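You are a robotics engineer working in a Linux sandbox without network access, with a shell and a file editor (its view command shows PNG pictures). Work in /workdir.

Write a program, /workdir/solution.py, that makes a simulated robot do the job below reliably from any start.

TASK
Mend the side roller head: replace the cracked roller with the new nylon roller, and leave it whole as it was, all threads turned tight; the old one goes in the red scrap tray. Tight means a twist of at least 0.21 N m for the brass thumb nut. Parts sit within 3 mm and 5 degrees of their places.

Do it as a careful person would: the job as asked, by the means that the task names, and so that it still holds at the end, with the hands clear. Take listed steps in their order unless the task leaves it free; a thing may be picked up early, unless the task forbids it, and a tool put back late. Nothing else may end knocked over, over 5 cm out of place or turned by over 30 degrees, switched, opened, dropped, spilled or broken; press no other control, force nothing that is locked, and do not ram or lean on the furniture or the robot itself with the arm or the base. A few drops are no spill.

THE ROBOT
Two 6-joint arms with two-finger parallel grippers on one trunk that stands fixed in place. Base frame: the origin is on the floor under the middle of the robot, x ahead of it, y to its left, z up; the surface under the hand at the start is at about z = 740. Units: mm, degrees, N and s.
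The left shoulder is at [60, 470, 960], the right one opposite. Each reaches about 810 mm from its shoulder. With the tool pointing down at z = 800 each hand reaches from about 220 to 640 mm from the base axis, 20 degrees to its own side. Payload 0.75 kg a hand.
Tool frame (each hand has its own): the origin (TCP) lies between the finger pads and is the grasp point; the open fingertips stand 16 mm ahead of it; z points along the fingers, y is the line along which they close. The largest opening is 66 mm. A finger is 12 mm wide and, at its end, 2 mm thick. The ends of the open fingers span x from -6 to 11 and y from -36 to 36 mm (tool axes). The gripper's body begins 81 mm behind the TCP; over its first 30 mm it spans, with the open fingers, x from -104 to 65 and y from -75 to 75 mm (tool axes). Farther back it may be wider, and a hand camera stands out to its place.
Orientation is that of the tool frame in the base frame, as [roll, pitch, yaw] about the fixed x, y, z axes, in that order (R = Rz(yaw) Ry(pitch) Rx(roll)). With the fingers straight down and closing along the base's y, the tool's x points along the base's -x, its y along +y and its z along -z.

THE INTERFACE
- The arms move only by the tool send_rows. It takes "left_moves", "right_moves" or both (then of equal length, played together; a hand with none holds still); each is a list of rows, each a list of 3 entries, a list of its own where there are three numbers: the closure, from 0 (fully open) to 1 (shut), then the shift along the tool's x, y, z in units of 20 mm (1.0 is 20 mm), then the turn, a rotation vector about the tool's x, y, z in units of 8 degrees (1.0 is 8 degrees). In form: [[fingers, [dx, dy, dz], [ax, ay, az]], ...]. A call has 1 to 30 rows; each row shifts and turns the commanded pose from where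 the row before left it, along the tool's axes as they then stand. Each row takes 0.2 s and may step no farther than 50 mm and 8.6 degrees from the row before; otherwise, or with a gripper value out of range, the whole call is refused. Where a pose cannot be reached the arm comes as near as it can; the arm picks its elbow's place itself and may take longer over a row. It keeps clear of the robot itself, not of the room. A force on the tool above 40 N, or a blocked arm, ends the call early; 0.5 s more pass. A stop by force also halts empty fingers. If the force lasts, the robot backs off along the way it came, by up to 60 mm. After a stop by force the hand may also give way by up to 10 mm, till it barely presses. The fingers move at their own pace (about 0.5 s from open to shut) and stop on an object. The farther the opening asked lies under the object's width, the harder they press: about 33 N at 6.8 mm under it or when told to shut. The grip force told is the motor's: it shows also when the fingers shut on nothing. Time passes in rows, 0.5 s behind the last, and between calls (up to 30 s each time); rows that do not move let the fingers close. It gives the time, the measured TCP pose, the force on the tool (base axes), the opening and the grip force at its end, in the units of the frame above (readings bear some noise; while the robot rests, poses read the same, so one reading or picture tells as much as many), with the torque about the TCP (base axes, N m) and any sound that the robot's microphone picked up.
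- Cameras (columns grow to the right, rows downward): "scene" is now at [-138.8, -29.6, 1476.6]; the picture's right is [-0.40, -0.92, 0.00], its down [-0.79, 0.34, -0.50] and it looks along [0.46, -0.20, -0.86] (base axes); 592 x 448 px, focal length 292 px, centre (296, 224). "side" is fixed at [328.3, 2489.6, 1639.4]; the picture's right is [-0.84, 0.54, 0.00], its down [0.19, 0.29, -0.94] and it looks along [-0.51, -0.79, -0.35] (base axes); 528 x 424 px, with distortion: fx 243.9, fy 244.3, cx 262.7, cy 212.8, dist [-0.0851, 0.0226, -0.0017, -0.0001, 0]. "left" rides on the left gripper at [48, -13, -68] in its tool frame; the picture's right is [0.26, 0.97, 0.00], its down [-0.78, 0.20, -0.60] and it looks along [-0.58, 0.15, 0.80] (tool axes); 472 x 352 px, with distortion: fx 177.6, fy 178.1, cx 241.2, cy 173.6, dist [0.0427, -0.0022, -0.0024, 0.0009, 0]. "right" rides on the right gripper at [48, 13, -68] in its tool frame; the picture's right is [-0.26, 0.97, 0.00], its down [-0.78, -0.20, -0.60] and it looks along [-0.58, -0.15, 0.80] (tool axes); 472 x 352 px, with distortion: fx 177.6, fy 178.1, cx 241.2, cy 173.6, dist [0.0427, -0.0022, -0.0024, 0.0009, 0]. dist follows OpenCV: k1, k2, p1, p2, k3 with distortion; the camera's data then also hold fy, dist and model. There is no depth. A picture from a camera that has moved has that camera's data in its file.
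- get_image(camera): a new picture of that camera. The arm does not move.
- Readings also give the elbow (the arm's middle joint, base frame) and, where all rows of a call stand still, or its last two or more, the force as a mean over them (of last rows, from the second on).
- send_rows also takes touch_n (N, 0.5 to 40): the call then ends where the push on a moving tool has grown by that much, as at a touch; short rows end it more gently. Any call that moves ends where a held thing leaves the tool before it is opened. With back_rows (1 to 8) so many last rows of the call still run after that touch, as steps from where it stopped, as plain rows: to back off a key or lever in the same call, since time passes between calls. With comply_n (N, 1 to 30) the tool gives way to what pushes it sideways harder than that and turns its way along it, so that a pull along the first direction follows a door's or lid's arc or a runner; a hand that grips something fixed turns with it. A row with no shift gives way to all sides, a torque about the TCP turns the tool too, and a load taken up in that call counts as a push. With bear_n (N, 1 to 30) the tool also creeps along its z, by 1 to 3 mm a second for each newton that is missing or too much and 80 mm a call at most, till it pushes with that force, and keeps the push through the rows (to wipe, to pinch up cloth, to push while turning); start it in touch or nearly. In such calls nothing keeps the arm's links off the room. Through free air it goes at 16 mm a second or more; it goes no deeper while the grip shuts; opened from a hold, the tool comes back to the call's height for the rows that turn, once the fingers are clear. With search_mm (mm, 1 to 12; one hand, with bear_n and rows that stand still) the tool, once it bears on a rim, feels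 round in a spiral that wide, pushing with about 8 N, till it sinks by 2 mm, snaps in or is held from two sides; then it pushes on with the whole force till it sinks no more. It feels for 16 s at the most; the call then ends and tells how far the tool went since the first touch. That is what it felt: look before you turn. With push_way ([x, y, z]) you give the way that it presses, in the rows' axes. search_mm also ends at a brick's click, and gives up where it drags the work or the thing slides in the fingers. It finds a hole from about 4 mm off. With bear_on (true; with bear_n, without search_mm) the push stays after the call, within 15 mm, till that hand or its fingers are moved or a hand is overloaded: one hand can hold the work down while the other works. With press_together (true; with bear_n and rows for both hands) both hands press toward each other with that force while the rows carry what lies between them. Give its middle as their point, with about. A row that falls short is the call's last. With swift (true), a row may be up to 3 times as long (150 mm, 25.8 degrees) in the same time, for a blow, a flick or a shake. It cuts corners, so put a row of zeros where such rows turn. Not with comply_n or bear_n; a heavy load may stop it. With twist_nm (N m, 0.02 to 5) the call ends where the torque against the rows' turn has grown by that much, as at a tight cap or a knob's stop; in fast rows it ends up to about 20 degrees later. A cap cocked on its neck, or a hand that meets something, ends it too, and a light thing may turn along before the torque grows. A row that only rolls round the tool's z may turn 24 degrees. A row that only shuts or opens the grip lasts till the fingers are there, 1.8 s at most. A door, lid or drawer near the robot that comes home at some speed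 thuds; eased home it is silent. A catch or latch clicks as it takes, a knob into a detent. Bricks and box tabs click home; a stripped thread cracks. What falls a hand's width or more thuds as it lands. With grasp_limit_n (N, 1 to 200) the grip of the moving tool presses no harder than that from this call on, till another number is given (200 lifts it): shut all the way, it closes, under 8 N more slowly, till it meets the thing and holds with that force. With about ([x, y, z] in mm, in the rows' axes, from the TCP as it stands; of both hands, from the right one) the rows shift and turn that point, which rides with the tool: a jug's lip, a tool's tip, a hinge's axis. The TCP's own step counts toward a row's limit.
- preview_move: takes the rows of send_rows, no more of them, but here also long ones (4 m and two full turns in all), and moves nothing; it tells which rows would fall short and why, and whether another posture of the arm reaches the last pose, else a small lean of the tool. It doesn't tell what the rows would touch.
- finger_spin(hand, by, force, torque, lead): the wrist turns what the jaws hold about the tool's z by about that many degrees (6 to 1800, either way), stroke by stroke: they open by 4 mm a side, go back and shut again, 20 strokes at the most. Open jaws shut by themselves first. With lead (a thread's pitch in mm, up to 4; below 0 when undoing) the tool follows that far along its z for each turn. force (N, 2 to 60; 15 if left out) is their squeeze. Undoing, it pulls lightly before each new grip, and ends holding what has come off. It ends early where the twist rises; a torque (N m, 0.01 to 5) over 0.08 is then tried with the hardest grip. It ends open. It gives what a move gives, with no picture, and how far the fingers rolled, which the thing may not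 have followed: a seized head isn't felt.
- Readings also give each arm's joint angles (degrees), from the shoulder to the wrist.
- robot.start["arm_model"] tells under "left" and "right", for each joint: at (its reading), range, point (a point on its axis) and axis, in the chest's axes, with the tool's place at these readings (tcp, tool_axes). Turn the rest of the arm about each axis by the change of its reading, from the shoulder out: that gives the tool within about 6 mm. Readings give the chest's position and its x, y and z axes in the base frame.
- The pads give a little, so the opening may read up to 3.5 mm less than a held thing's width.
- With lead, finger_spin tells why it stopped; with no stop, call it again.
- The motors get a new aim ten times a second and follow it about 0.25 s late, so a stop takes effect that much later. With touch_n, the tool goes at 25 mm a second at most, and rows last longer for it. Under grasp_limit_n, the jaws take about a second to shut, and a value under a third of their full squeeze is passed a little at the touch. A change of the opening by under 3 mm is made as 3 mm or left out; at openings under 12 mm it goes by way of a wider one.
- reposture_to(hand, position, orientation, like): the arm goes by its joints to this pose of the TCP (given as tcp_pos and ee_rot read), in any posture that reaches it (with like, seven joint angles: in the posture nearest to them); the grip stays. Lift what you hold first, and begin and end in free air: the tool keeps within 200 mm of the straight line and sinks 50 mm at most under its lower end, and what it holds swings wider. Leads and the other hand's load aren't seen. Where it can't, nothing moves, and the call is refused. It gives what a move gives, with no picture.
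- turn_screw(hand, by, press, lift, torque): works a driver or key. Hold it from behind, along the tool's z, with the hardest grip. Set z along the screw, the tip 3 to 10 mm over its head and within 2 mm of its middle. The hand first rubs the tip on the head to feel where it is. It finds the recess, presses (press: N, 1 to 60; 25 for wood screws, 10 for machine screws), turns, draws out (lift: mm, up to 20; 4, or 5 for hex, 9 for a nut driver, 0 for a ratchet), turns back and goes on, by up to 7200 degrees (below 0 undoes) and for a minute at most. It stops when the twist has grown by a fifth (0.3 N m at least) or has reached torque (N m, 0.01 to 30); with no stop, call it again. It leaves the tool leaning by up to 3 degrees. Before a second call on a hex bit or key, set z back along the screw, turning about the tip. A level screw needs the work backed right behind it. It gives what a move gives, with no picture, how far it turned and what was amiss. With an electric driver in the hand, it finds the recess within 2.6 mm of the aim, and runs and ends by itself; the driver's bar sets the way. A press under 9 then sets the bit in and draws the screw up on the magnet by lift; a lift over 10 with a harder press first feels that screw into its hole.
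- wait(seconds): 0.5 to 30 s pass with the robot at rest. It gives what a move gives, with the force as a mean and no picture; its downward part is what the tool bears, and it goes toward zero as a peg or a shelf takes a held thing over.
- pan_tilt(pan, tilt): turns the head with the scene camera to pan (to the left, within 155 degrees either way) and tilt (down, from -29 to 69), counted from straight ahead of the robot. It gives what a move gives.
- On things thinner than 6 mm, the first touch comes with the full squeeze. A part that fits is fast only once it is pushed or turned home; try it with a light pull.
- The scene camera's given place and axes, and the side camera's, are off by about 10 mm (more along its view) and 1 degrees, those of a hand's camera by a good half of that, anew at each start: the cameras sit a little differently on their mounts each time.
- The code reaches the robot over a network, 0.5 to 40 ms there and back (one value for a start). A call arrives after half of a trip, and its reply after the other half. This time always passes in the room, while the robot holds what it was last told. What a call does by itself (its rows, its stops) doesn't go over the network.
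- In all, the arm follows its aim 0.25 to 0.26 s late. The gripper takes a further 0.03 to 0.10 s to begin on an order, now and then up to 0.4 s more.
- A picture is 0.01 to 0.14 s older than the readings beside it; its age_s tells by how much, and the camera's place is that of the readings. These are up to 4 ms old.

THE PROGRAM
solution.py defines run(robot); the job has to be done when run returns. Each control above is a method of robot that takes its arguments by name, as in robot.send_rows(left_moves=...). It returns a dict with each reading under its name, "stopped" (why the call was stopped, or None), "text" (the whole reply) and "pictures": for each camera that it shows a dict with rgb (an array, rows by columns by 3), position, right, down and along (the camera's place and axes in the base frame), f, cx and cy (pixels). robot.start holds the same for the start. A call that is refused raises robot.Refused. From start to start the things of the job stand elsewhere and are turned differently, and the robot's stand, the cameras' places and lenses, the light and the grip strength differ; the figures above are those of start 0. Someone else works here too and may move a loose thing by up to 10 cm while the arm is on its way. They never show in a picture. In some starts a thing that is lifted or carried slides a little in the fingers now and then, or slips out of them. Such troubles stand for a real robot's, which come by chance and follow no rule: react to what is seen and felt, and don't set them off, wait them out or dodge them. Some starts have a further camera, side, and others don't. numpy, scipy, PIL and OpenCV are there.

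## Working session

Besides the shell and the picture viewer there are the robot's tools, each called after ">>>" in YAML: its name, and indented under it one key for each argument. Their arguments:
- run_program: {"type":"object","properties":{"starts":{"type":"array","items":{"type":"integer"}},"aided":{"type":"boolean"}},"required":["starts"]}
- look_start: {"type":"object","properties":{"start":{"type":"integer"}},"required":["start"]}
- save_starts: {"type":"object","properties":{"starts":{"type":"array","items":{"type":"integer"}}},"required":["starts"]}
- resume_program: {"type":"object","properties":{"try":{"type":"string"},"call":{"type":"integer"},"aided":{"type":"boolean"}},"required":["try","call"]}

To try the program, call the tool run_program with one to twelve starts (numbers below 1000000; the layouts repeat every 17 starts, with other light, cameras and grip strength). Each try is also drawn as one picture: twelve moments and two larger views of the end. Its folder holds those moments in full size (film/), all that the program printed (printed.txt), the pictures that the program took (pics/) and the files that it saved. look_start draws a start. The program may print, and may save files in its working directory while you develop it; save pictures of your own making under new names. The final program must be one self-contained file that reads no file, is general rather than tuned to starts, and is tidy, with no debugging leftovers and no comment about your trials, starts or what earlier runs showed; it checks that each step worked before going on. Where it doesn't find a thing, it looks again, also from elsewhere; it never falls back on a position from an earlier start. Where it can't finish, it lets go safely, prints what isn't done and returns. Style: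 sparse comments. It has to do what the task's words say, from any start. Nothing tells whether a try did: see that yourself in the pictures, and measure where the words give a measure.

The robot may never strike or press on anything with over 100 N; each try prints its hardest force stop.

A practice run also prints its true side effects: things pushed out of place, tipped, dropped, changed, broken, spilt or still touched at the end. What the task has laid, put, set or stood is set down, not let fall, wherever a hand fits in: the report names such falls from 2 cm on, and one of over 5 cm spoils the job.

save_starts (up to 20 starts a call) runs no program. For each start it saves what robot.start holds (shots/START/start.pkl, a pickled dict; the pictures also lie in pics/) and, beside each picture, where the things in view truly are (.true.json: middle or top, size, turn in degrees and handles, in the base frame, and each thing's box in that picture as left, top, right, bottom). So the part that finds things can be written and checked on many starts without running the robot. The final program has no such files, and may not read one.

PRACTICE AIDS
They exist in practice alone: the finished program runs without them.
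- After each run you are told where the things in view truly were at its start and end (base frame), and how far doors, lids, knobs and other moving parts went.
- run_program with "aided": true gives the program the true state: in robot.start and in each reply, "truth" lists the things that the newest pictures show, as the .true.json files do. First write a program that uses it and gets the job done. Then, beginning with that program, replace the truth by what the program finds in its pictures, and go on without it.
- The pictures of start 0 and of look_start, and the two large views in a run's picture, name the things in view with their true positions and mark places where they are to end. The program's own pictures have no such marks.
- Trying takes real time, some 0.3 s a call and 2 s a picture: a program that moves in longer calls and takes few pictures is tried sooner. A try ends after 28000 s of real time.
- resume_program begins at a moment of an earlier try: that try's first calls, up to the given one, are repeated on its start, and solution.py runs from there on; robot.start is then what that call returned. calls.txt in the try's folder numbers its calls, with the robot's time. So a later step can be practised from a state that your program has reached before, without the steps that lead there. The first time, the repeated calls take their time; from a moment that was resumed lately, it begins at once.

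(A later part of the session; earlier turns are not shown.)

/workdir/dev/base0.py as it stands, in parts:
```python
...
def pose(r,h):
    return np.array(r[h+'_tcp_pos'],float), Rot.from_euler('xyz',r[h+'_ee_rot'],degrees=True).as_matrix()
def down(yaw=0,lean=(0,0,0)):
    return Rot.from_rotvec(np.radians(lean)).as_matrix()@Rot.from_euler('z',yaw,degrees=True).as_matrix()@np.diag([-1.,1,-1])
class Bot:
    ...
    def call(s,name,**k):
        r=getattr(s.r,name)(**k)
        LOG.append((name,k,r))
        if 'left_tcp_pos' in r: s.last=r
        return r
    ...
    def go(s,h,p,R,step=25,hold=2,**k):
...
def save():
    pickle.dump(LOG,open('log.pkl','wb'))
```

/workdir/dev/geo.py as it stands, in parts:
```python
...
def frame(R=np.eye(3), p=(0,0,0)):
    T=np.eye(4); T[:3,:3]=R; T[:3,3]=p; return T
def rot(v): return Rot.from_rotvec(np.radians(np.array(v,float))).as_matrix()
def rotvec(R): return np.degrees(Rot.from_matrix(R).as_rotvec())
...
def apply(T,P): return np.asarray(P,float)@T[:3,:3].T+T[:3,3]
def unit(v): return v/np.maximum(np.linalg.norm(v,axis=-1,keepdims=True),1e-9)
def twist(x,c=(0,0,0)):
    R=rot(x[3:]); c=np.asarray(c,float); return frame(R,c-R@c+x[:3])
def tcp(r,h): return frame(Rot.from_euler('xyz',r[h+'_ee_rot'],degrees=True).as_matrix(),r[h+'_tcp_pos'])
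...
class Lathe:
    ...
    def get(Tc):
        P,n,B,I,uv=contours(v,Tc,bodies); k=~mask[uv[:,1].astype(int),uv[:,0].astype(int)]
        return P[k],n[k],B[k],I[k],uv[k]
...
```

View /workdir/tmp/sheet.png

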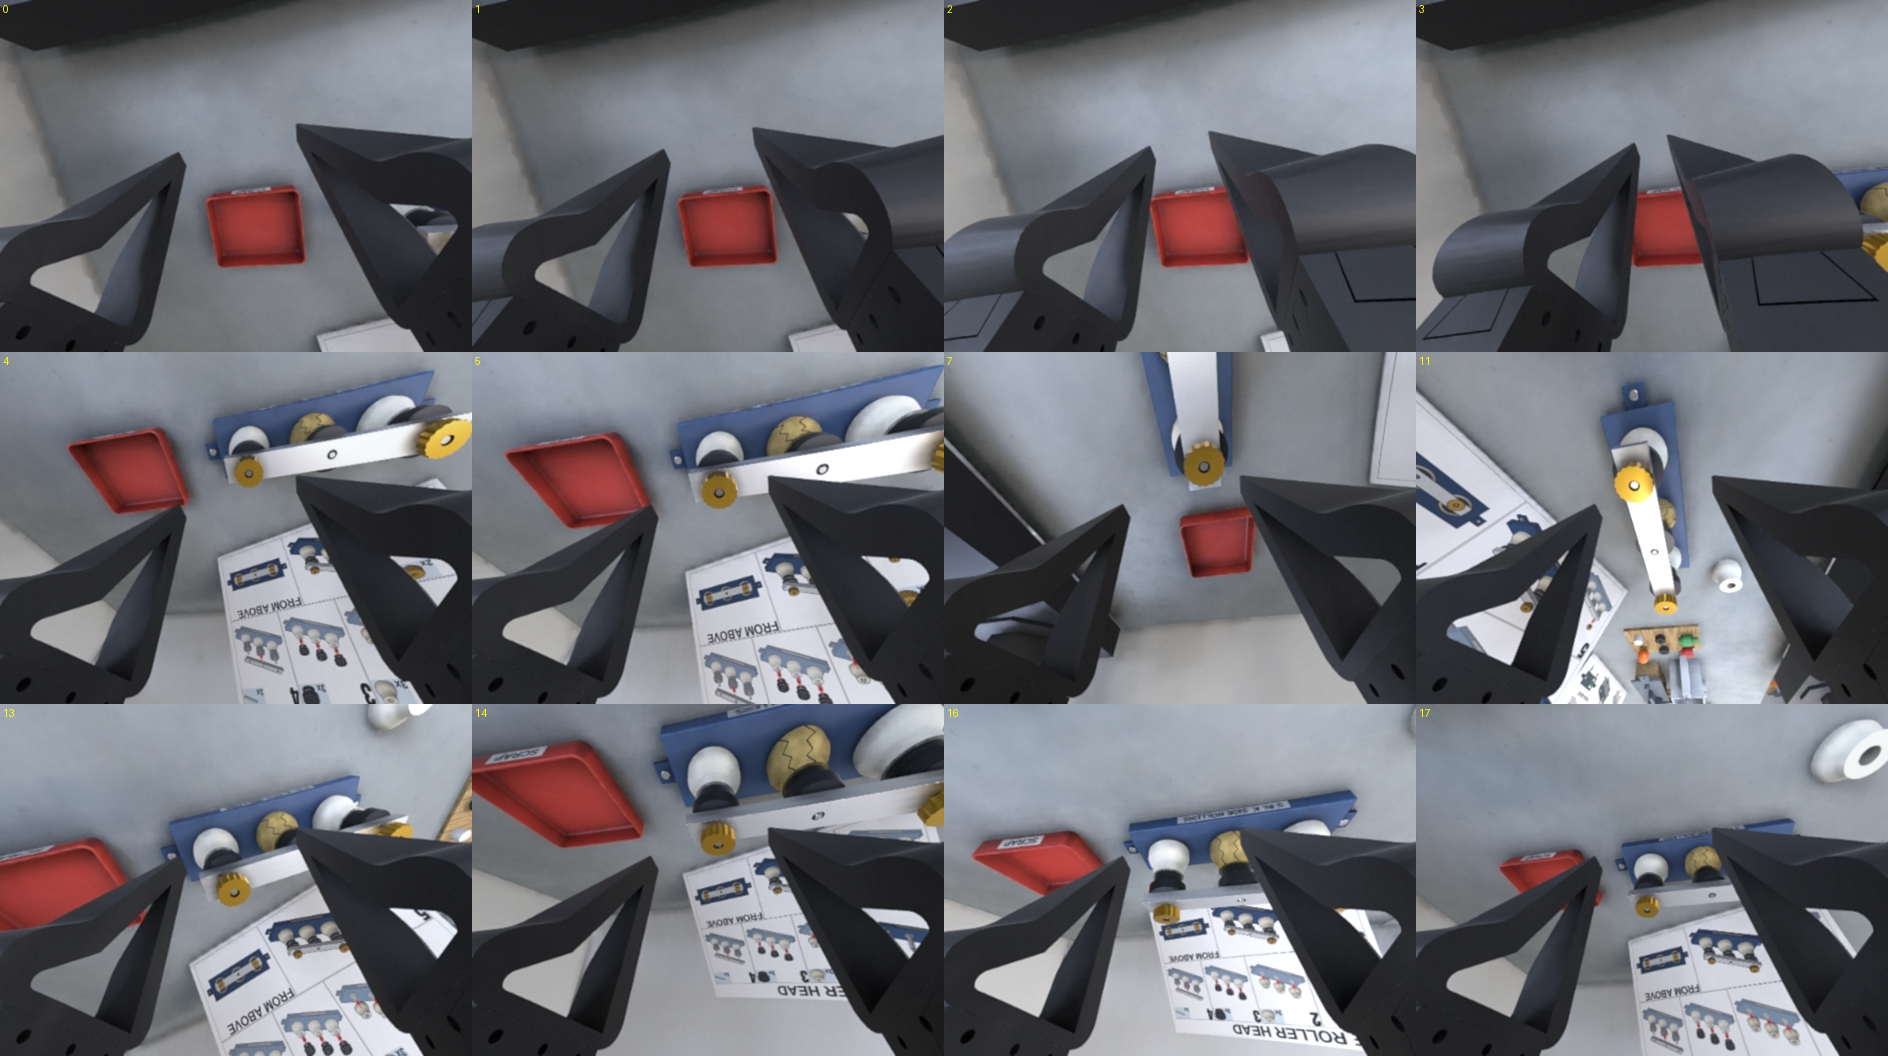

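View /workdir/start0/pics/000_scene.png

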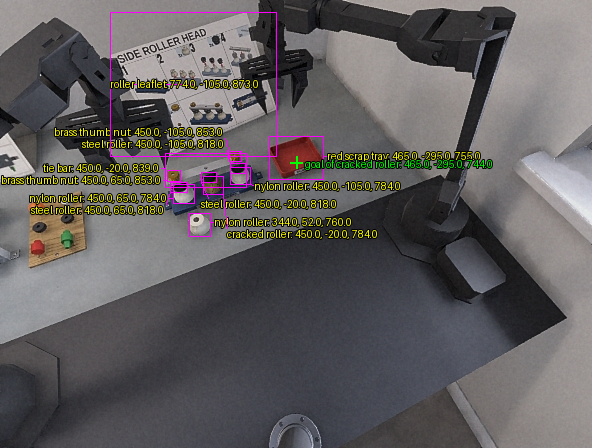

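```bash
cd /workdir; cat runs/004_start0/out.txt | cut -c1-220; python3 - <<'E'
import pickle
s=pickle.load(open('shots/0/start.pkl','rb'))
print(s.keys()); print(s['arm_model']['right'])
E
```

```text
go left [ 260.  330. 1000.] err [-0.6 -1.  -1.6] [-0.3  0.4  0. ] F [1.6, -1.7, 0.4] [0.08, 0.12, -0.01] None 3.2
rep err [-5.3 -2.5 -7.9] [-1.3   0.79  0.61] F [-2.6, -3.4, 0.0] None None 4.3 [56.7, 31.6, 0.0, 66.4, 0.0, 83.4, 56.0]
go right [340. -50. 890.] err [-1.6 -1.2 -2. ] [-0.5  0.3  0.3] F [0.7, 0.7, 0.8] [-0.06, 0.02, 0.04] None 5.4
wait err [-1.6 -1.3 -2.5] [-0.5  0.3  0.3] F [0.7, 0.8, 1.3] [0.62, 0.7, 1.33] None 6.4 [56.4, 34.1, 0.0, 72.9, 0.0, 73.6, 56.0]
wait err [-1.8 -1.5 -2.9] [-0.5  0.3  0.3] F [-0.6, 0.8, 0.2] [0.11, 0.83, 1.4] None 7.9 [56.4, 34.2, 0.0, 72.9, 0.0, 73.6, 56.1]
wait err [-2.  -2.  -3.6] [-0.6  0.3  0.3] F [0.8, 0.7, 0.5] [0.12, 0.45, 1.07] None 10.4 [56.4, 34.2, 0.0, 73.0, 0.0, 73.5, 56.1]
wait err [-2.1 -2.5 -4.6] [-0.7  0.4  0.3] F [0.1, -0.1, 0.5] [0.03, 0.12, 0.92] None 14.9 [56.4, 34.3, 0.0, 73.1, 0.0, 73.5, 56.1]
still err [-2.1 -2.6 -4.9] [-0.7  0.4  0.3] F [-0.6, -0.2, 0.5] [-0.03, -0.38, 0.96] None 16.4 [56.4, 34.3, 0.0, 73.1, 0.0, 73.5, 56.1]
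still err [-2.  -2.6 -5.2] [-0.7  0.4  0.3] F [0.0, -0.2, 1.2] [-0.27, -0.13, 0.92] None 18.0 [56.3, 34.3, 0.0, 73.1, 0.0, 73.5, 56.1]
still err [-2.  -2.7 -5.4] [-0.8  0.4  0.3] F [-1.2, 0.5, -0.1] [-0.3, 0.07, 0.5] None 19.5 [56.3, 34.3, 0.0, 73.1, 0.0, 73.5, 56.1]
go right [340. -50. 892.] err [-2.  -2.7 -7.5] [-0.8  0.5  0.2] F [-0.4, -1.4, 0.2] [0.06, 0.02, 0.02] None 20.2
go right [340. -50. 894.] err [-2.6 -3.4 -9.3] [-1.    0.6   0.21] F [-1.5, -2.4, -0.2] [0.07, -0.03, -0.01] None 20.9
go right [340. -50. 896.] err [ -3.1  -4.3 -11.3] [-1.3   0.8   0.21] F [-2.0, -3.2, -0.3] [0.11, -0.04, -0.01] None 21.6
go right [340. -50. 898.] err [ -3.4  -4.8 -12.8] [-1.4   0.9   0.21] F [-1.2, -3.6, -0.1] [0.09, -0.06, -0.01] None 22.4
go right [340. -50. 900.] err [ -2.7  -3.9 -12. ] [-1.4   0.9   0.21] F [-2.2, -3.2, -1.8] [0.08, -0.04, 0.0] None 23.1
go right [340. -50. 898.] err [-2.6 -3.7 -9.9] [-1.3   0.8   0.21] F [0.1, -1.5, 0.6] [-0.07, 0.04, 0.03] None 23.8
go right [340. -50. 896.] err [-2.2 -3.  -7.9] [-1.1   0.7   0.21] F [-1.1, -1.6, -0.2] [-0.05, 0.02, -0.03] None 24.5
go right [340. -50. 894.] err [-1.6 -2.1 -6.1] [-0.9  0.5  0.2] F [-0.5, 0.5, 0.9] [-0.09, 0.05, -0.04] None 25.2
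go right [340. -50. 892.] err [-1.  -1.2 -4.1] [-0.6  0.3  0.2] F [-0.4, -0.8, 1.7] [-0.09, 0.04, 0.03] None 25.9
go right [340. -50. 890.] err [-0.5 -0.4 -3.3] [-0.4  0.2  0.2] F [0.4, 1.1, 0.7] [-0.04, 0.05, 0.03] None 26.6
go right [342. -50. 890.] err [-2.5 -0.8 -5.1] [-0.6  0.3  0.2] F [-1.4, -2.7, 1.2] [0.05, -0.04, -0.01] None 27.4
go right [344. -50. 890.] err [-2.6 -2.6 -7. ] [-0.8  0.5  0.1] F [-1.3, -2.8, 0.1] [0.03, -0.02, -0.03] None 28.1
go right [346. -50. 890.] err [-3.8 -2.4 -7.7] [-0.9  0.6  0.1] F [-3.3, -3.1, -0.1] [0.09, -0.05, 0.04] None 28.8
go right [348. -50. 890.] err [-3.9 -2.9 -7.3] [-0.9  0.6  0.1] F [-2.1, -4.5, -0.5] [0.12, -0.02, 0.01] None 29.5
go right [350. -50. 890.] err [-3.9 -3.  -7.1] [-1.    0.6   0.11] F [-2.2, -4.3, -0.1] [0.05, -0.03, 0.0] None 30.2
go right [348. -50. 890.] err [-1.7 -2.9 -7.8] [-1.    0.6   0.11] F [-0.2, -0.8, -0.5] [0.0, 0.0, -0.02] None 30.9
go right [346. -50. 890.] err [-0.4 -2.3 -7.6] [-1.    0.6   0.11] F [1.1, 1.2, 0.7] [-0.07, 0.07, -0.02] None 31.6
go right [344. -50. 890.] err [ 0.3 -2.  -8.7] [-1.    0.6   0.21] F [1.2, 2.9, -0.1] [-0.05, 0.04, 0.0] None 32.4
go right [342. -50. 890.] err [  0.2  -2.  -10.7] [-1.2   0.7   0.11] F [1.8, 3.3, 1.1] [-0.1, 0.02, 0.01] None 33.1
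go right [340. -50. 890.] err [  0.9  -2.3 -12.3] [-1.2   0.8   0.11] F [3.3, 3.0, -0.3] [-0.08, 0.04, 0.02] None 33.8
go right [340. -50. 860.] err [ 0.9 -2.5 -2. ] [-0.5  0.2  0.1] F [-0.1, 0.9, 1.2] [-0.08, 0.01, 0.03] None 34.7
roll err [-0.1 -2.7 -5.8] [-0.6  0.4 -0.4] F [1.3, 1.9, 1.1] None None 36.0 [56.1, 36.6, 0.0, 75.3, 0.0, 68.9, 56.5]
go right [340. -50. 890.] err [ -3.   -6.6 -21.6] [-2.1   1.41 -0.27] F [0.7, -0.6, -1.3] [0.06, -0.08, -0.03] None 37.0
dith err [ -2.8  -5.6 -19.3] [-2.    1.3  -0.18] F [0.1, -1.0, -1.3] None None 38.5 [56.2, 35.7, 0.0, 73.5, 0.1, 73.2, 56.3]
go right [340. -50. 860.] err [ 0.2 -1.5 -3. ] [-0.3  0.2 -0.2] F [0.6, 0.1, 1.1] [-0.09, 0.03, -0.04] None 42.0
grip right 1 0.0 23.8
go right [ 340. -150.  790.] err [ -4.4  -4.9 -13.4] [-1.4   1.2  -0.19] F [4.1, 3.2, -2.8] [-0.09, 0.09, 0.0] None 45.4
touch err [ -0.9  -1.6 -35. ] [-0.5  0.3 -0.2] F [0.5, 2.0, 3.8] None stopped in row 13 (right hand): the force on the tool changed by as much as was asked; the commanded pose now lies on the row's line, as far along as 
time_s: 48.6
left_tcp_pos: [258.6, 329.9, 998.7]
left_ee_rot: [-179.5, -0.2, -179.9]
left_ft_force: [0.4, -0.4, -0.6]
left_moment: [0.0, 0.01, 0.0]
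left_width: 66.0
left_gripper_force: 0.0
left_joint 
{"right joints allow a turn about the tool's z of": [120.0, -220.0], 'stopped in row 13 (right hand)': "the force on the tool changed by as much as was asked; the commanded pose now lies on the row's line, as far along a
still err [ -1.9  -2.3 -35.1] [-0.7  0.6 -0.2] F [0.3, 0.6, -0.3] [0.99, 1.09, 0.68] None 50.1 [48.8, 34.6, 0.0, 102.0, 0.0, 44.3, 48.9]
up30 err [ -4.4  -5.3 -11.9] [-1.4   1.2  -0.19] F [1.6, 2.3, -2.5] None None 51.2 [48.8, 31.5, 0.0, 102.0, 0.1, 48.4, 48.9]
still err [ -4.5  -5.5 -11.6] [-1.5   1.3  -0.18] F [0.8, 0.7, -2.0] [1.15, 1.4, -2.05] None 52.7 [48.8, 31.5, 0.0, 102.0, 0.1, 48.5, 48.9]
bear err [ -1.2  -1.9 -35. ] [-0.4  0.4 -0.2] F [-1.2, -0.1, 6.8] [-0.27, -0.41, 3.64] None 57.2 [48.7, 34.6, 0.0, 102.1, 0.1, 43.9, 48.9]
{'left_mean force': [0.36, -0.3, -0.04], 'right_mean force': [-0.27, -0.41, 3.64], "right joints allow a turn about the tool's z of": [120.0, -220.0]}
still err [ -1.2  -1.9 -35. ] [-0.4  0.4 -0.2] F [0.3, 0.3, 3.4] [-0.09, 0.18, 4.28] None 58.8 [48.7, 34.6, 0.0, 102.1, 0.1, 43.9, 48.9]
up30 err [ -4.2  -4.8 -14.9] [-1.3   1.2  -0.19] F [1.3, 1.6, -2.0] None None 59.9 [48.8, 31.9, 0.0, 102.1, 0.1, 47.8, 48.9]
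dict_keys(['stopped', 'text', 'time_s', 'left_tcp_pos', 'left_ee_rot', 'left_ft_force', 'left_moment', 'left_width', 'left_gripper_force', 'left_joint angles', 'left_elbow', 'right_tcp_pos', 'right_ee_rot', 'right_ft_force', 'right_moment', 'right_width', 'right_gripper_force', 'right_joint angles', 'right_elbow', 'chest position', 'chest axes', 'head pan, tilt', 'pictures', 'arm_model'])
{'at': [34.49, 13.74, 0.0, 81.01, -0.03, 86.17, 34.24], 'range': [[-175.0, 175.0], [-104.0, 70.0], [0.0, 0.0], [2.0, 178.0], [-175.0, 175.0], [-105.0, 126.0], [-175.0, 175.0]], 'point': [[60.0, -470.0, -48.1], [60.0, -470.0, 0.0], [60.0, -470.0, 0.0], [166.4, -396.9, 277.3], [330.7, -284.0, 260.7], [412.8, -227.6, 252.4], [411.5, -228.6, 147.7]], 'axis': [[0.0, 0.0, 1.0], [-0.5663, 0.8242, 0.0], [0.0, 0.0, 0.0], [-0.5663, 0.8242, 0.0], [0.8213, 0.5644, -0.0829], [-0.5664, 0.8242, -0.0005], [-0.0131, -0.0096, -0.9999]], 'slides': [False, False, False, False, False, False, False], 'tcp': [410.3, -229.5, 52.7], 'tool_axes': [[-0.9999, -0.0037, 0.0123], [-0.0038, 0.9999, -0.0095], [-0.0123, -0.0096, -0.9999]]}
```

```bash
cd /workdir; cat dev/base0.py > solution.py; cat >> solution.py <<'E'
import sys
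def run(robot):
    sys.stdout=open('out.txt','w')
    b=Bot(robot); h='right'; t0=time.time()
    def show(tag,r):
        q,Q=pose(r,h); p,R=b.cmd[h]
        print(tag,'err',q-p,np.degrees(Rot.from_matrix(Q@R.T).as_rotvec()),'F',r.get(h+'_mean force'),r[h+'_moment'],r['time_s'],round(time.time()-t0,1))
    def waits(ts=(.5,2,6,20)):
        for t in ts: show(' wait',b.call('wait',seconds=t))
    try:
        b.go('left',[260,330,1000],down())
        p=np.array([420,-100,960.]); b.go(h,p,down(),hold=0); waits()
        for d,step in(([0,0,30],25),([0,0,-30],25),([0,0,30],2),([0,0,-30],2),([-20,-20,0],5),([20,20,0],5),([20,-20,0],5),([-20,20,0],5)):
            print('move',d,step); p=p+d; b.go(h,p,down(),step=step,hold=0); waits()
        for d in([0,0,-2],[2,0,0],[0,2,0]):
            print('move',d); p=p+d; b.go(h,p,down(),hold=0); waits()
        show('roll',b.call('send_rows',right_moves=[[0,[0,0,0],[0,0,s]] for s in(.5,-1,1,-.5)])); waits()
        show('roll',b.call('send_rows',right_moves=[[0,[0,0,0],[0,0,s]] for s in(3,3,-3,-3)])); waits()
        p=p+[0,0,30]; b.go(h,p,down(),hold=0); waits()
        p=p-[0,0,30]; b.go(h,p,down(),hold=0)
        p=p+[0,0,30]; b.go(h,p,down(),hold=0)
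        p=p-[0,0,30]; b.go(h,p,down(),hold=0); waits()
    finally:
        save(); sys.stdout.flush()
E
```

```text
(no output)
```

>>> run_program:
  starts: [0]
  aided: true

```text
start 0: the program ran to its end; ended at 517 s after 83 calls; force stops 0; side effects: none; picture: runs/005_start0/film.png
truly, at the start (base frame, mm): nylon roller middle [450.0, 65.0, 784.0], turned -90.0 degrees; steel roller middle [450.0, 65.0, 818.0], turned -90.0 degrees; nylon roller middle [344.0, 52.0, 760.0], turned 110.0 degrees; steel roller middle [450.0, -20.0, 818.0], turned -90.0 degrees; nylon roller middle [450.0, -105.0, 784.0], turned -90.0 degrees; steel roller middle [450.0, -105.0, 818.0], turned -90.0 degrees; tie bar middle [450.0, -20.0, 839.0], turned -90.0 degrees; brass thumb nut middle [450.0, 65.0, 853.0], turned -90.0 degrees; brass thumb nut middle [450.0, -105.0, 853.0], turned -90.0 degrees; cracked roller middle [450.0, -20.0, 784.0], turned -90.0 degrees; former scrap top [465.0, -295.0, 744.0], turned -90.0 degrees; red scrap tray middle [465.0, -295.0, 755.0], turned -90.0 degrees; roller leaflet middle [774.0, -105.0, 873.0], turned -80.0 degrees
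truly, at the end (base frame, mm): nylon roller middle [450.0, 65.0, 784.0], turned -90.0 degrees; steel roller middle [450.0, 65.0, 818.0], turned -90.0 degrees; nylon roller middle [344.0, 52.0, 760.0], turned 110.0 degrees; steel roller middle [450.0, -20.0, 818.0], turned -90.0 degrees; nylon roller middle [450.0, -105.0, 784.0], turned -90.0 degrees; steel roller middle [450.0, -105.0, 818.0], turned -90.0 degrees; tie bar middle [450.0, -20.0, 839.0], turned -90.0 degrees; brass thumb nut middle [450.0, 65.0, 853.0], turned -90.0 degrees; brass thumb nut middle [450.0, -105.0, 853.0], turned -90.0 degrees; cracked roller middle [450.0, -20.0, 784.0], turned -90.0 degrees; former scrap top [465.0, -295.0, 744.0], turned -90.0 degrees; red scrap tray middle [465.0, -295.0, 755.0], turned -90.0 degrees; hose spigot middle [433.0, 386.0, 765.0], turned -90.0 degrees; drain plug middle [443.0, 458.0, 765.0], turned -90.0 degrees; black thumb nut middle [510.0, 386.0, 756.0], turned 90.0 degrees; black thumb nut middle [510.0, 458.0, 756.0], turned 90.0 degrees
```

```bash
cd /workdir; cat runs/005_start0/out.txt | cut -c1-200
```

```text
go left [ 260.  330. 1000.] err [-0.6 -1.  -1.6] [-0.3  0.4  0. ] F [1.6, -1.7, 0.4] [0.08, 0.12, -0.01] None 3.2
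go right [ 420. -100.  960.] err [-1.6 -2.9  1.4] [-0.3 -0.1  0.1] F [-3.7, -3.5, -0.7] [0.01, -0.1, 0.0] None 4.9
 wait err [-1.3 -2.5  1.8] [-0.2 -0.1  0.1] F [-3.75, -4.01, -1.46] [0.03, -0.09, 0.05] 5.9 3.0
 wait err [-1.  -2.2  2.1] [-0.2 -0.1  0.1] F [-3.43, -3.73, -1.25] [0.02, -0.06, -0.02] 8.4 4.3
 wait err [-0.6 -1.7  2.3] [-0.1 -0.2  0.1] F [-2.67, -2.74, -0.76] [-0.01, -0.06, 0.01] 14.9 7.2
 wait err [-0.6 -1.2  1.9] [-0.1 -0.1  0.1] F [-1.32, -1.35, -0.21] [-0.01, -0.02, 0.02] 35.4 16.3
move [0, 0, 30] 25
go right [ 420. -100.  990.] err [-0.9 -1.5  0.1] [-0.3 -0.   0.1] F [-3.2, -4.2, -1.4] [0.07, -0.1, 0.0] None 36.3
 wait err [-0.8 -1.4  0.3] [-0.3 -0.   0.1] F [-3.53, -3.38, -1.87] [0.0, -0.06, -0.03] 37.3 17.4
 wait err [-0.6 -1.3  0.6] [-0.2 -0.   0.1] F [-3.15, -3.29, -1.44] [0.03, -0.08, -0.01] 39.8 18.6
 wait err [-0.2 -1.   1.1] [-0.2 -0.1  0.1] F [-2.39, -2.35, -1.02] [-0.02, -0.06, 0.05] 46.3 21.5
 wait err [ 0.7 -1.   0.9] [-0.2  0.  -0. ] F [-1.13, -1.08, -0.36] [0.02, -0.02, 0.04] 66.8 30.2
move [0, 0, -30] 25
go right [ 420. -100.  960.] err [ 1.1 -0.8  2.9] [ 0.  -0.2 -0. ] F [1.4, 2.1, 2.1] [-0.05, 0.04, -0.01] None 67.8
 wait err [ 1.  -0.9  2.4] [ 0.  -0.2 -0. ] F [1.76, 1.8, 1.26] [-0.06, 0.06, 0.0] 68.8 31.3
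 wait err [ 0.8 -1.   1.9] [-0.1 -0.1 -0. ] F [1.57, 1.4, 1.13] [-0.02, 0.04, -0.02] 71.3 32.4
 wait err [ 0.7 -1.1  1. ] [-0.1 -0.1 -0. ] F [0.86, 0.94, 0.71] [-0.06, 0.04, 0.0] 77.8 35.2
 wait err [ 0.3 -1.4  0.1] [-0.2  0.  -0. ] F [0.17, 0.21, 0.33] [-0.01, 0.01, 0.01] 98.3 43.4
move [0, 0, 30] 2
go right [ 420. -100.  990.] err [ 0.3 -1.5 -1.4] [-0.3  0.1  0. ] F [-2.9, -2.9, -3.3] [0.06, -0.07, 0.03] None 101.8
 wait err [ 0.4 -1.4 -1.3] [-0.3  0.1  0. ] F [-3.05, -3.41, -1.91] [0.07, -0.04, 0.01] 102.8 45.6
 wait err [ 0.5 -1.2 -0.9] [-0.3  0.1  0. ] F [-2.89, -2.89, -1.56] [0.07, -0.03, -0.01] 105.3 46.7
 wait err [ 0.8 -1.  -0.3] [-0.2  0.  -0. ] F [-2.03, -2.07, -0.97] [0.07, 0.01, 0.01] 111.8 49.5
 wait err [ 1.1 -0.8 -0.2] [-0.2  0.  -0. ] F [-0.93, -1.0, -0.37] [-0.04, -0.03, 0.02] 132.3 57.5
move [0, 0, -30] 2
go right [ 420. -100.  960.] err [1.7 0.  2.2] [-0.  -0.2 -0.1] F [1.1, 2.5, 1.9] [-0.06, 0.05, -0.01] None 135.8
 wait err [1.6 0.  1.9] [-0.  -0.2 -0.1] F [1.86, 1.67, 1.22] [-0.04, 0.05, 0.02] 136.8 59.7
 wait err [ 1.6 -0.1  1.6] [-0.1 -0.1 -0.1] F [1.62, 1.44, 1.05] [-0.04, 0.06, 0.02] 139.3 60.9
 wait err [ 1.  -0.3  0.5] [-0.2 -0.   0. ] F [1.06, 0.95, 0.78] [-0.07, 0.04, 0.02] 145.8 63.6
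 wait err [ 0.7 -0.1 -0.4] [-0.3  0.1  0. ] F [0.23, 0.17, 0.31] [0.02, 0.0, -0.02] 166.4 72.1
move [-20, -20, 0] 5
go right [ 400. -120.  960.] err [ 1.5  0.5 -8.4] [-0.9  0.6  0. ] F [5.2, 4.1, -0.1] [-0.06, 0.05, 0.01] None 168.1
 wait err [ 1.4  0.3 -8.5] [-0.9   0.7   0.01] F [4.0, 4.36, 0.41] [-0.08, 0.02, 0.03] 169.1 73.7
 wait err [ 1.2  0.1 -8.3] [-0.8  0.6  0. ] F [3.76, 3.82, 0.47] [-0.04, 0.06, -0.03] 171.6 75.0
 wait err [ 0.8 -0.2 -7.6] [-0.8  0.6  0. ] F [3.08, 3.09, 0.05] [-0.01, 0.01, 0.03] 178.1 78.1
 wait err [ 0.6  0.  -5. ] [-0.6  0.4  0. ] F [1.74, 1.88, -0.17] [0.01, 0.03, -0.02] 198.6 86.7
move [20, 20, 0] 5
go right [ 420. -100.  960.] err [-0.6 -1.1  1.9] [-0.1 -0.1 -0. ] F [-4.1, -3.5, -1.1] [0.04, -0.08, 0.0] None 200.3
 wait err [-0.5 -1.   2. ] [-0.1 -0.1 -0. ] F [-3.83, -4.08, -1.28] [0.08, -0.03, 0.0] 201.3 88.2
 wait err [-0.3 -0.7  2.2] [-0.1 -0.1 -0. ] F [-3.67, -3.66, -1.11] [0.07, -0.01, 0.01] 203.8 89.4
 wait err [ 0.  -0.3  2.3] [-0.1 -0.1 -0. ] F [-2.58, -2.85, -0.77] [0.06, -0.09, -0.02] 210.3 92.4
 wait err [0.2 0.4 1.6] [-0.1 -0.1 -0. ] F [-1.31, -1.36, -0.25] [0.04, 0.0, -0.02] 230.8 102.3
move [20, -20, 0] 5
go right [ 440. -120.  960.] err [-0.3 -0.1  1.6] [-0.1 -0.1 -0.1] F [-2.5, -2.6, -1.2] [0.03, -0.06, -0.03] None 232.6
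 wait err [-0.2  0.   1.6] [-0.1 -0.1 -0.1] F [-3.05, -2.43, -0.15] [-0.01, 0.0, 0.0] 233.6 103.9
 wait err [-0.1  0.1  1.6] [-0.1 -0.1 -0.1] F [-2.33, -2.15, -0.47] [-0.01, -0.02, 0.01] 236.1 105.4
 wait err [0.2 0.2 1.5] [-0.1 -0.1 -0.1] F [-1.84, -1.57, -0.35] [0.01, 0.0, -0.06] 242.6 108.1
 wait err [0.4 0.5 0.3] [-0.1  0.  -0.1] F [-1.11, -0.94, -0.12] [0.01, -0.02, -0.04] 263.1 116.9
move [-20, 20, 0] 5
go right [ 420. -100.  960.] err [ 1.9 -0.6 -0.7] [-0.2  0.  -0. ] F [2.6, 1.8, 1.3] [-0.03, 0.05, 0.0] None 264.8
 wait err [ 1.8 -0.7 -0.8] [-0.2  0.  -0. ] F [2.42, 2.28, 1.16] [0.0, 0.05, 0.0] 265.8 118.4
 wait err [ 1.6 -0.8 -1.2] [-0.2  0.1  0. ] F [2.09, 1.84, 1.02] [-0.04, 0.03, -0.01] 268.3 119.6
 wait err [ 1.2 -0.8 -1.6] [-0.3  0.1  0. ] F [1.4, 1.34, 0.67] [-0.04, 0.02, 0.0] 274.8 122.4
 wait err [ 0.8 -0.8 -2. ] [-0.3  0.1  0. ] F [0.55, 0.55, 0.23] [0.0, 0.02, 0.03] 295.3 131.3
move [0, 0, -2]
go right [ 420. -100.  958.] err [ 1.2 -0.3 -0.1] [-0.2  0.  -0. ] F [1.8, 2.2, 0.2] [-0.06, 0.05, 0.01] None 296.0
 wait err [ 1.4 -0.6 -0.2] [-0.2  0.  -0. ] F [1.75, 1.87, 0.83] [-0.08, 0.04, -0.02] 297.0 132.4
 wait err [ 1.2 -0.7 -0.5] [-0.2  0.1  0. ] F [1.46, 1.43, 1.1] [-0.05, 0.03, 0.01] 299.5 133.6
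 wait err [ 0.9 -0.8 -0.8] [-0.3  0.1  0. ] F [1.07, 0.98, 0.57] [-0.01, 0.05, 0.02] 306.1 136.5
 wait err [ 0.6 -0.8 -1.3] [-0.3  0.1  0. ] F [0.41, 0.35, 0.21] [-0.01, 0.02, 0.01] 326.6 145.3
move [2, 0, 0]
go right [ 422. -100.  958.] err [-1.3 -0.7 -0.4] [-0.3  0.1  0. ] F [-3.2, -3.7, -1.8] [0.06, -0.09, 0.0] None 327.3
 wait err [-1.1 -0.5 -0.4] [-0.3  0.1  0. ] F [-4.04, -3.46, -1.52] [0.06, -0.08, -0.02] 328.3 146.3
 wait err [-0.8 -0.3 -0.1] [-0.2  0.  -0. ] F [-3.13, -3.25, -1.24] [0.05, -0.03, -0.01] 330.8 147.4
 wait err [-0.6  0.2  0.1] [-0.2  0.  -0. ] F [-2.39, -2.54, -0.74] [0.01, 0.0, 0.03] 337.3 150.2
 wait err [ 0.   0.3 -0.1] [-0.2  0.  -0. ] F [-1.15, -1.09, -0.26] [0.03, -0.02, 0.01] 357.8 158.6
move [0, 2, 0]
go right [422. -98. 958.] err [ 0.  -1.7 -0.1] [-0.2  0.  -0. ] F [-1.7, -1.9, -0.9] [0.01, -0.05, 0.0] None 358.5
 wait err [ 0.1 -1.6 -0.1] [-0.2  0.  -0. ] F [-2.26, -2.67, -0.81] [0.01, -0.05, 0.02] 359.5 159.7
 wait err [ 0.1 -1.4  0. ] [-0.2  0.  -0. ] F [-2.19, -2.21, -0.79] [0.08, -0.04, 0.0] 362.0 160.9
 wait err [ 0.2 -1.2  0.6] [-0.1  0.  -0. ] F [-2.16, -2.25, -0.58] [0.01, -0.07, 0.02] 368.5 163.8
 wait err [ 0.5 -0.7 -0.4] [-0.2  0.  -0. ] F [-1.08, -1.12, -0.16] [0.04, 0.01, 0.04] 389.0 172.2
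roll err [ 0.8 -1.  -0.4] [-0.3 -0.1 -0.3] F None [0.09, -0.02, 0.02] 390.4 173.0
 wait err [ 0.8 -1.  -0.4] [-0.3 -0.1 -0.3] F [-1.14, -1.16, -0.22] [-0.01, 0.01, -0.02] 391.4 173.5
 wait err [ 0.8 -1.  -0.5] [-0.3 -0.1 -0.3] F [-0.87, -1.05, -0.03] [0.02, -0.04, -0.03] 393.9 174.6
 wait err [ 0.7 -0.9 -0.7] [-0.3 -0.1 -0.3] F [-0.73, -0.81, -0.22] [0.04, -0.01, -0.03] 400.4 177.3
 wait err [ 0.5 -0.6 -1.1] [-0.4 -0.1 -0.2] F [-0.44, -0.48, -0.02] [-0.02, -0.01, 0.0] 420.9 185.9
roll err [ 0.6 -0.2 -1.3] [-0.3 -0.1 -0.3] F None [0.06, -0.04, -0.01] 422.2 186.8
 wait err [ 0.6 -0.1 -1.3] [-0.3 -0.1 -0.1] F [-1.05, -1.07, -0.69] [0.11, -0.05, 0.0] 423.2 187.2
 wait err [ 0.6 -0.1 -1.2] [-0.3 -0.1 -0.1] F [-1.1, -1.1, -0.58] [0.04, -0.04, 0.01] 425.7 188.5
 wait err [ 0.5  0.  -1.1] [-0.3 -0.1 -0. ] F [-0.99, -0.78, -0.19] [0.04, -0.01, -0.01] 432.2 191.7
 wait err [ 0.4  0.2 -1.2] [-0.3 -0.1 -0. ] F [-0.45, -0.39, -0.12] [0.03, 0.01, -0.04] 452.7 202.1
go right [422. -98. 988.] err [-0.9 -0.7 -5.5] [-0.8  0.3  0.1] F [-1.8, -2.0, -1.0] [0.05, -0.04, 0.0] None 453.6
 wait err [-0.8 -0.7 -5. ] [-0.7  0.3  0.1] F [-2.2, -2.5, -2.08] [0.09, -0.07, 0.0] 454.6 203.3
 wait err [-0.7 -0.8 -4.4] [-0.7  0.2  0.1] F [-2.12, -2.19, -1.36] [0.04, -0.02, 0.01] 457.1 204.4
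 wait err [-0.2 -0.5 -3.4] [-0.6  0.1  0.1] F [-1.44, -1.36, -1.11] [-0.02, -0.07, -0.01] 463.6 207.2
 wait err [ 0.3 -0.3 -1.7] [-0.4 -0.   0.1] F [-0.55, -0.55, -0.51] [0.01, -0.03, 0.01] 484.1 216.1
go right [422. -98. 958.] err [1.5 0.4 2.1] [-0.2 -0.3  0.1] F [2.0, 1.2, 0.9] [-0.05, 0.03, -0.01] None 485.1
go right [422. -98. 988.] err [ 0.4 -0.4 -2.1] [-0.5  0.1  0.1] F [-3.6, -3.6, -1.1] [0.05, -0.05, 0.0] None 486.0
go right [422. -98. 958.] err [1.8 1.  3.8] [-0.1 -0.4  0.1] F [0.7, 1.2, 0.9] [-0.01, 0.05, -0.02] None 486.9
 wait err [1.8 1.2 3. ] [ 0.  -0.4  0.1] F [1.3, 1.44, 1.16] [-0.07, 0.03, -0.02] 487.9 218.7
 wait err [1.7 1.  2.4] [-0.1 -0.3  0.1] F [1.17, 1.16, 1.3] [-0.07, 0.04, 0.01] 490.4 220.0
 wait err [1.3 0.7 1.3] [-0.2 -0.2  0.1] F [0.71, 0.61, 0.88] [-0.04, 0.08, -0.03] 496.9 222.8
 wait err [ 1.   0.6 -0.3] [-0.3 -0.1  0.1] F [0.02, 0.1, 0.37] [-0.02, 0.03, 0.01] 517.4 231.6
```

```bash
cd /workdir; cat > tmp/j.py <<'E'
import sys; sys.path.insert(0,'dev')
from geo import *
import pickle
JI=[0,1,3,4,5,6]
def fk(am,q):
    T=frame(p=(0,0,960)); ax=[];pt=[]
    for j,i in enumerate(JI):
        a=unit(np.array(am['axis'][i])); p=np.array(am['point'][i])
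        ax.append(T[:3,:3]@a); pt.append(apply(T,p))
        T=T@twist(np.r_[0,0,0,a*(q[j]-am['at'][i])],p)
    U,_,V=np.linalg.svd(np.array(am['tool_axes']).T)
    T=T@frame(U@V,am['tcp']); ax=np.array(ax)
    return T,np.vstack([np.radians(np.cross(ax,T[:3,3]-pt)).T,ax.T])
def ik(am,G,q):
    q=np.array(q,float)
    for _ in range(20):
        T,J=fk(am,q); q+=np.linalg.solve(J,np.r_[G[:3,3]-T[:3,3],rotvec(G[:3,:3]@T[:3,:3].T)])
    return q,J
L=pickle.load(open(sys.argv[1]+'/log.pkl','rb')); h='right'
am=L[0][2]['arm_model'][h]; C=tcp(L[0][2],h)
for n,k,r in L[1:]:
    if n=='send_rows' and h+'_moves' in k:
        for g,d,a in k[h+'_moves']: C=C@frame(rot(np.array(a)*8),np.array(d)*20)
    if n=='reposture_to': C=frame(Rot.from_euler('xyz',k['orientation'],degrees=True).as_matrix(),k['position'])
    q0=np.array(r[h+'_joint angles'])[JI]; q,J=ik(am,tcp(r,h),q0); qc,_=ik(am,C,q0)
    F=np.array(r.get(h+'_mean force',r[h+'_ft_force'])); tau=np.degrees(J[:3].T@F)/1000+J[3:].T@r[h+'_moment']
    if n!='wait' or k['seconds']>10 or len(sys.argv)>2: print(n[:4],r['time_s'],'qc',qc[:5].round(1),'e',(q-qc),'tau',tau[:3])
E
python3 tmp/j.py runs/005_start0; python3 tmp/j.py runs/004_start0 1 | head -40
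```

```text
send 3.2 qc [34.5 13.7 81.   0.  86.1] e [-0.01  0.01 -0.06 -0.    0.04 -0.01] tau [0.   0.24 0.34]
send 4.9 qc [45.8 33.9 59.2  0.  86.9] e [ 0.01 -0.69  0.92 -0.28 -0.09 -0.07] tau [0.1  0.28 1.24]
wait 35.4 qc [45.8 33.9 59.2  0.  86.9] e [ 0.01 -0.35  0.23 -0.14  0.12 -0.08] tau [0.02 0.1  0.46]
send 36.3 qc [45.8 33.9 53.5  0.  92.7] e [ 0.04 -0.26  0.43 -0.21  0.04 -0.07] tau [-0.33  0.44  1.28]
wait 66.8 qc [45.8 33.9 53.5  0.  92.7] e [-0.08  0.09 -0.32 -0.14  0.38 -0.09] tau [0.07 0.11 0.37]
send 67.8 qc [45.8 33.9 59.2  0.  86.9] e [-0.09 -0.11 -0.36 -0.14  0.34 -0.09] tau [ 0.23 -1.01 -1.1 ]
wait 98.3 qc [45.8 33.9 59.2  0.  86.9] e [-0.08 -0.08  0.11 -0.14  0.11 -0.07] tau [ 0.02 -0.16 -0.14]
send 101.8 qc [45.8 33.9 53.5  0.  92.7] e [-0.09  0.02  0.24 -0.14  0.03 -0.09] tau [0.05 1.49 1.66]
wait 132.3 qc [45.8 33.9 53.5  0.  92.7] e [-0.1   0.19 -0.29 -0.14  0.24 -0.1 ] tau [0.   0.16 0.37]
send 135.8 qc [45.8 33.9 59.2  0.  86.9] e [-0.08  0.15 -0.68 -0.14  0.39  0.03] tau [ 0.49 -0.9  -1.04]
wait 166.4 qc [45.8 33.9 59.2  0.  86.9] e [-0.01  0.36 -0.55 -0.14  0.47 -0.  ] tau [-0.04 -0.17 -0.17]
send 168.1 qc [45.8 27.3 70.2  0.  82.5] e [-0.    1.36 -0.63 -0.2   0.33  0.02] tau [-0.41  0.07 -1.49]
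wait 198.6 qc [45.8 27.3 70.2  0.  82.5] e [ 0.    0.78 -0.31 -0.13  0.24  0.02] tau [ 0.01  0.08 -0.55]
send 200.3 qc [45.8 33.9 59.2  0.  86.9] e [ 0.02 -0.33  0.2  -0.14  0.13  0.02] tau [0.25 0.47 1.4 ]
wait 230.8 qc [45.8 33.9 59.2  0.  86.9] e [ 0.07  0.09 -0.46 -0.14  0.37  0.08] tau [-0.02  0.1   0.45]
send 232.6 qc [42.6 34.  59.   0.  87. ] e [ 0.07 -0.1  -0.14 -0.14  0.23  0.18] tau [-0.14  0.55  1.07]
wait 263.1 qc [42.6 34.  59.   0.  87. ] e [ 0.04  0.22 -0.43 -0.07  0.28  0.14] tau [-0.01  0.04  0.33]
send 264.8 qc [45.8 33.9 59.2  0.  86.9] e [-0.14  0.36 -0.49 -0.14  0.27 -0.14] tau [-0.31 -0.62 -1.  ]
wait 295.3 qc [45.8 33.9 59.2  0.  86.9] e [-0.07  0.27 -0.09 -0.14  0.1  -0.06] tau [ 0.03 -0.11 -0.22]
send 296.0 qc [45.8 33.9 59.5  0.  86.6] e [-0.06  0.28 -0.47 -0.14  0.33 -0.06] tau [ 0.14 -0.03 -0.6 ]
wait 326.6 qc [45.8 33.9 59.5  0.  86.6] e [-0.06  0.23 -0.15 -0.14  0.2  -0.05] tau [-0.02 -0.09 -0.16]
send 327.3 qc [45.6 34.3 58.9  0.  86.8] e [ 0.1  -0.1   0.25 -0.14  0.14  0.11] tau [-0.15  0.84  1.49]
wait 357.8 qc [45.6 34.3 58.9  0.  86.8] e [ 0.08  0.18 -0.3  -0.14  0.26  0.08] tau [0.04 0.1  0.38]
send 358.5 qc [45.8 34.6 58.3  0.  87.1] e [-0.08 -0.18  0.33 -0.14 -0.01 -0.07] tau [-0.06  0.43  0.78]
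wait 389.0 qc [45.8 34.6 58.3  0.  87.1] e [-0.04  0.09 -0.09 -0.14  0.14 -0.03] tau [0.04 0.07 0.36]
send 390.4 qc [45.8 34.6 58.3  0.  87.1] e [-0.03  0.1  -0.09 -0.28  0.14  0.28] tau [-0.41 -0.39  0.11]
wait 420.9 qc [45.8 34.6 58.3  0.  87.1] e [ 0.05  0.19 -0.12 -0.35  0.15  0.27] tau [-0.01  0.02  0.15]
send 422.2 qc [45.8 34.6 58.3  0.  87.1] e [ 0.04  0.22 -0.13 -0.28  0.06  0.36] tau [-0.22 -0.32  0.27]
wait 452.7 qc [45.8 34.6 58.3  0.  87.1] e [ 0.09  0.25 -0.21 -0.28  0.1   0.11] tau [-0.01  0.05  0.15]
send 453.6 qc [45.8 34.6 52.6  0.  92.8] e [ 0.15  0.39  0.39 -0.34  0.01  0.03] tau [-0.05  0.39  0.74]
wait 484.1 qc [45.8 34.6 52.6  0.  92.8] e [ 0.06  0.26 -0.12 -0.28  0.15 -0.05] tau [0.02 0.22 0.27]
send 485.1 qc [45.8 34.6 58.3  0.  87.1] e [ 0.05  0.26 -0.85 -0.35  0.52 -0.04] tau [-0.32 -0.41 -0.69]
send 486.0 qc [45.8 34.6 52.6  0.  92.8] e [ 0.04  0.39 -0.28 -0.28  0.31 -0.07] tau [0.03 0.37 1.2 ]
send 486.9 qc [45.8 34.6 58.3  0.  87.1] e [ 0.07  0.28 -1.21 -0.36  0.72 -0.01] tau [ 0.16 -0.42 -0.51]
wait 517.4 qc [45.8 34.6 58.3  0.  87.1] e [ 0.08  0.42 -0.68 -0.28  0.4  -0.01] tau [ 0.04 -0.16 -0.09]
send 3.2 qc [34.5 13.7 81.   0.  86.1] e [-0.01  0.01 -0.06 -0.    0.04 -0.01] tau [0.   0.24 0.34]
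repo 4.3 qc [56.3 31.3 65.5  0.  83.2] e [ 0.37  0.31  1.01 -0.06  0.2  -0.23] tau [0.14 0.16 1.12]
send 5.4 qc [56.3 34.  72.5  0.  73.5] e [ 0.09  0.15  0.13 -0.03  0.3  -0.2 ] tau [-0.06 -0.41 -0.45]
wait 6.4 qc [56.3 34.  72.5  0.  73.5] e [ 0.08  0.17  0.21 -0.03  0.21 -0.21] tau [-0.08 -0.68 -0.59]
wait 7.9 qc [56.3 34.  72.5  0.  73.5] e [ 0.09  0.14  0.34 -0.03  0.1  -0.2 ] tau [ 0.18 -0.68 -0.53]
wait 10.4 qc [56.3 34.  72.5  0.  73.5] e [ 0.1   0.13  0.49 -0.09  0.04 -0.18] tau [ 0.11 -0.48 -0.34]
wait 14.9 qc [56.3 34.  72.5  0.  73.5] e [ 0.06  0.2   0.58 -0.06  0.03 -0.22] tau [ 0.04 -0.42 -0.24]
send 16.4 qc [56.3 34.  72.5  0.  73.5] e [ 0.06  0.2   0.63 -0.06 -0.03 -0.23] tau [-0.16 -0.4  -0.12]
send 18.0 qc [56.3 34.  72.5  0.  73.5] e [ 0.05  0.23  0.64 -0.06 -0.06 -0.24] tau [ 0.1  -0.42 -0.17]
send 19.5 qc [56.3 34.  72.5  0.  73.5] e [ 0.06  0.28  0.58 -0.12  0.02 -0.2 ] tau [ 0.15 -0.2  -0.07]
send 20.2 qc [56.3 33.9 72.3  0.  73.8] e [ 0.03  0.45  0.71 -0.03 -0.22 -0.16] tau [-0.2  -0.03  0.31]
send 20.9 qc [56.3 33.8 72.2  0.  74.1] e [ 0.06  0.53  0.93 -0.06 -0.3  -0.13] tau [-0.05  0.24  0.8 ]
send 21.6 qc [56.3 33.7 72.   0.  74.4] e [ 0.05  0.69  1.05 -0.06 -0.22 -0.15] tau [-0.06  0.32  1.06]
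send 22.4 qc [56.3 33.6 71.8  0.  74.7] e [ 0.03  0.76  1.23 -0.03 -0.33 -0.17] tau [-0.51  0.22  0.98]
send 23.1 qc [56.3 33.4 71.6  0.  75. ] e [ 0.02  0.93  0.77 -0.03 -0.04 -0.18] tau [0.03 1.09 1.53]
send 23.8 qc [56.3 33.6 71.8  0.  74.7] e [ 0.04  0.75  0.66 -0.06  0.11 -0.16] tau [-0.43 -0.13  0.25]
send 24.5 qc [56.3 33.7 72.   0.  74.4] e [ 0.03  0.65  0.45 -0.03  0.21 -0.17] tau [-0.02  0.29  0.66]
send 25.2 qc [56.3 33.8 72.2  0.  74.1] e [ 0.05  0.56  0.23 -0.09  0.23 -0.13] tau [ 0.31 -0.36 -0.19]
send 25.9 qc [56.3 33.9 72.3  0.  73.8] e [ 0.05  0.41  0.1  -0.09  0.15 -0.12] tau [-0.03 -0.69 -0.13]
send 26.6 qc [56.3 34.  72.5  0.  73.5] e [ 0.04  0.4  -0.04 -0.06  0.08 -0.14] tau [ 0.17 -0.38 -0.47]
send 27.4 qc [56.1 34.3 72.1  0.  73.6] e [ 0.22  0.37  0.37 -0.09 -0.07  0.04] tau [-0.18 -0.44  0.47]
send 28.1 qc [55.9 34.5 71.7  0.  73.8] e [ 0.09  0.37  0.75 -0.04 -0.18 -0.  ] tau [-0.28  0.15  0.82]
send 28.8 qc [55.7 34.7 71.3  0.  74. ] e [ 0.21  0.41  0.83 -0.01 -0.15  0.1 ] tau [0.54 0.29 1.2 ]
send 29.5 qc [55.6 35.  70.9  0.  74.2] e [ 0.18  0.28  0.97 -0.01 -0.17  0.08] tau [-0.39  0.52  1.44]
send 30.2 qc [55.4 35.2 70.5  0.  74.3] e [ 0.2   0.3   0.88 -0.08 -0.02  0.11] tau [-0.31  0.36  1.34]
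send 30.9 qc [55.6 35.  70.9  0.  74.2] e [ 0.    0.63  0.45 -0.08  0.09 -0.08] tau [-0.17  0.31  0.36]
send 31.6 qc [55.7 34.7 71.3  0.  74. ] e [-0.08  0.87 -0.02 -0.07  0.31 -0.17] tau [-0.14 -0.38 -0.56]
send 32.4 qc [55.9 34.5 71.7  0.  73.8] e [-0.13  1.07 -0.15 -0.07  0.24 -0.31] tau [ 0.32 -0.13 -0.79]
send 33.1 qc [56.1 34.3 72.1  0.  73.6] e [-0.11  1.35 -0.24 -0.1   0.27 -0.19] tau [ 0.19 -0.76 -1.3 ]
send 33.8 qc [56.3 34.  72.5  0.  73.5] e [-0.23  1.52 -0.22 -0.01  0.14 -0.33] tau [-0.52 -0.12 -1.09]
send 34.7 qc [56.3 36.1 75.   0.  69. ] e [-0.2   0.2   0.05 -0.12  0.28 -0.25] tau [ 0.32 -0.6  -0.47]
send 36.0 qc [56.3 36.1 75.   0.  69. ] e [-0.16  0.48  0.32  0.   -0.08  0.23] tau [-0.03 -0.7  -0.93]
send 37.0 qc [56.3 34.  72.5  0.  73.5] e [-0.14  1.77  1.25  0.01 -0.49  0.14] tau [-0.49  0.56  0.29]
send 38.5 qc [56.3 34.  72.5  0.  73.5] e [-0.08  1.7   0.9  -0.02 -0.21  0.1 ] tau [-0.32  0.76  0.63]
send 42.0 qc [56.3 36.1 75.   0.  69. ] e [-0.11  0.25  0.16  0.   -0.05  0.09] tau [-0.26 -0.51 -0.34]
send 43.5 qc [56.3 36.1 75.   0.  69. ] e [-0.1   0.41  0.16 -0.03  0.01  0.11] tau [-0.05 -0.43 -0.09]
send 45.4 qc [ 48.8  30.  101.8   0.   48.2] e [ 0.02  1.7   0.24 -0.02 -0.09  0.21] tau [ 0.13  0.18 -0.97]
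send 48.6 qc [ 48.8  38.1 101.8   0.   40.1] e [-0.   -3.47  0.22 -0.15  3.82  0.31] tau [ 0.42 -1.91 -1.47]
send 50.1 qc [ 48.8  38.1 101.8   0.   40.1] e [-0.01 -3.45  0.22 -0.01  4.16  0.2 ] tau [ 0.04 -0.65 -0.81]
send 51.2 qc [ 48.8  33.9 102.1   0.   44. ] e [-0.02 -2.44  0.02 -0.02  4.26  0.18] tau [ 0.14  0.43 -0.72]
```

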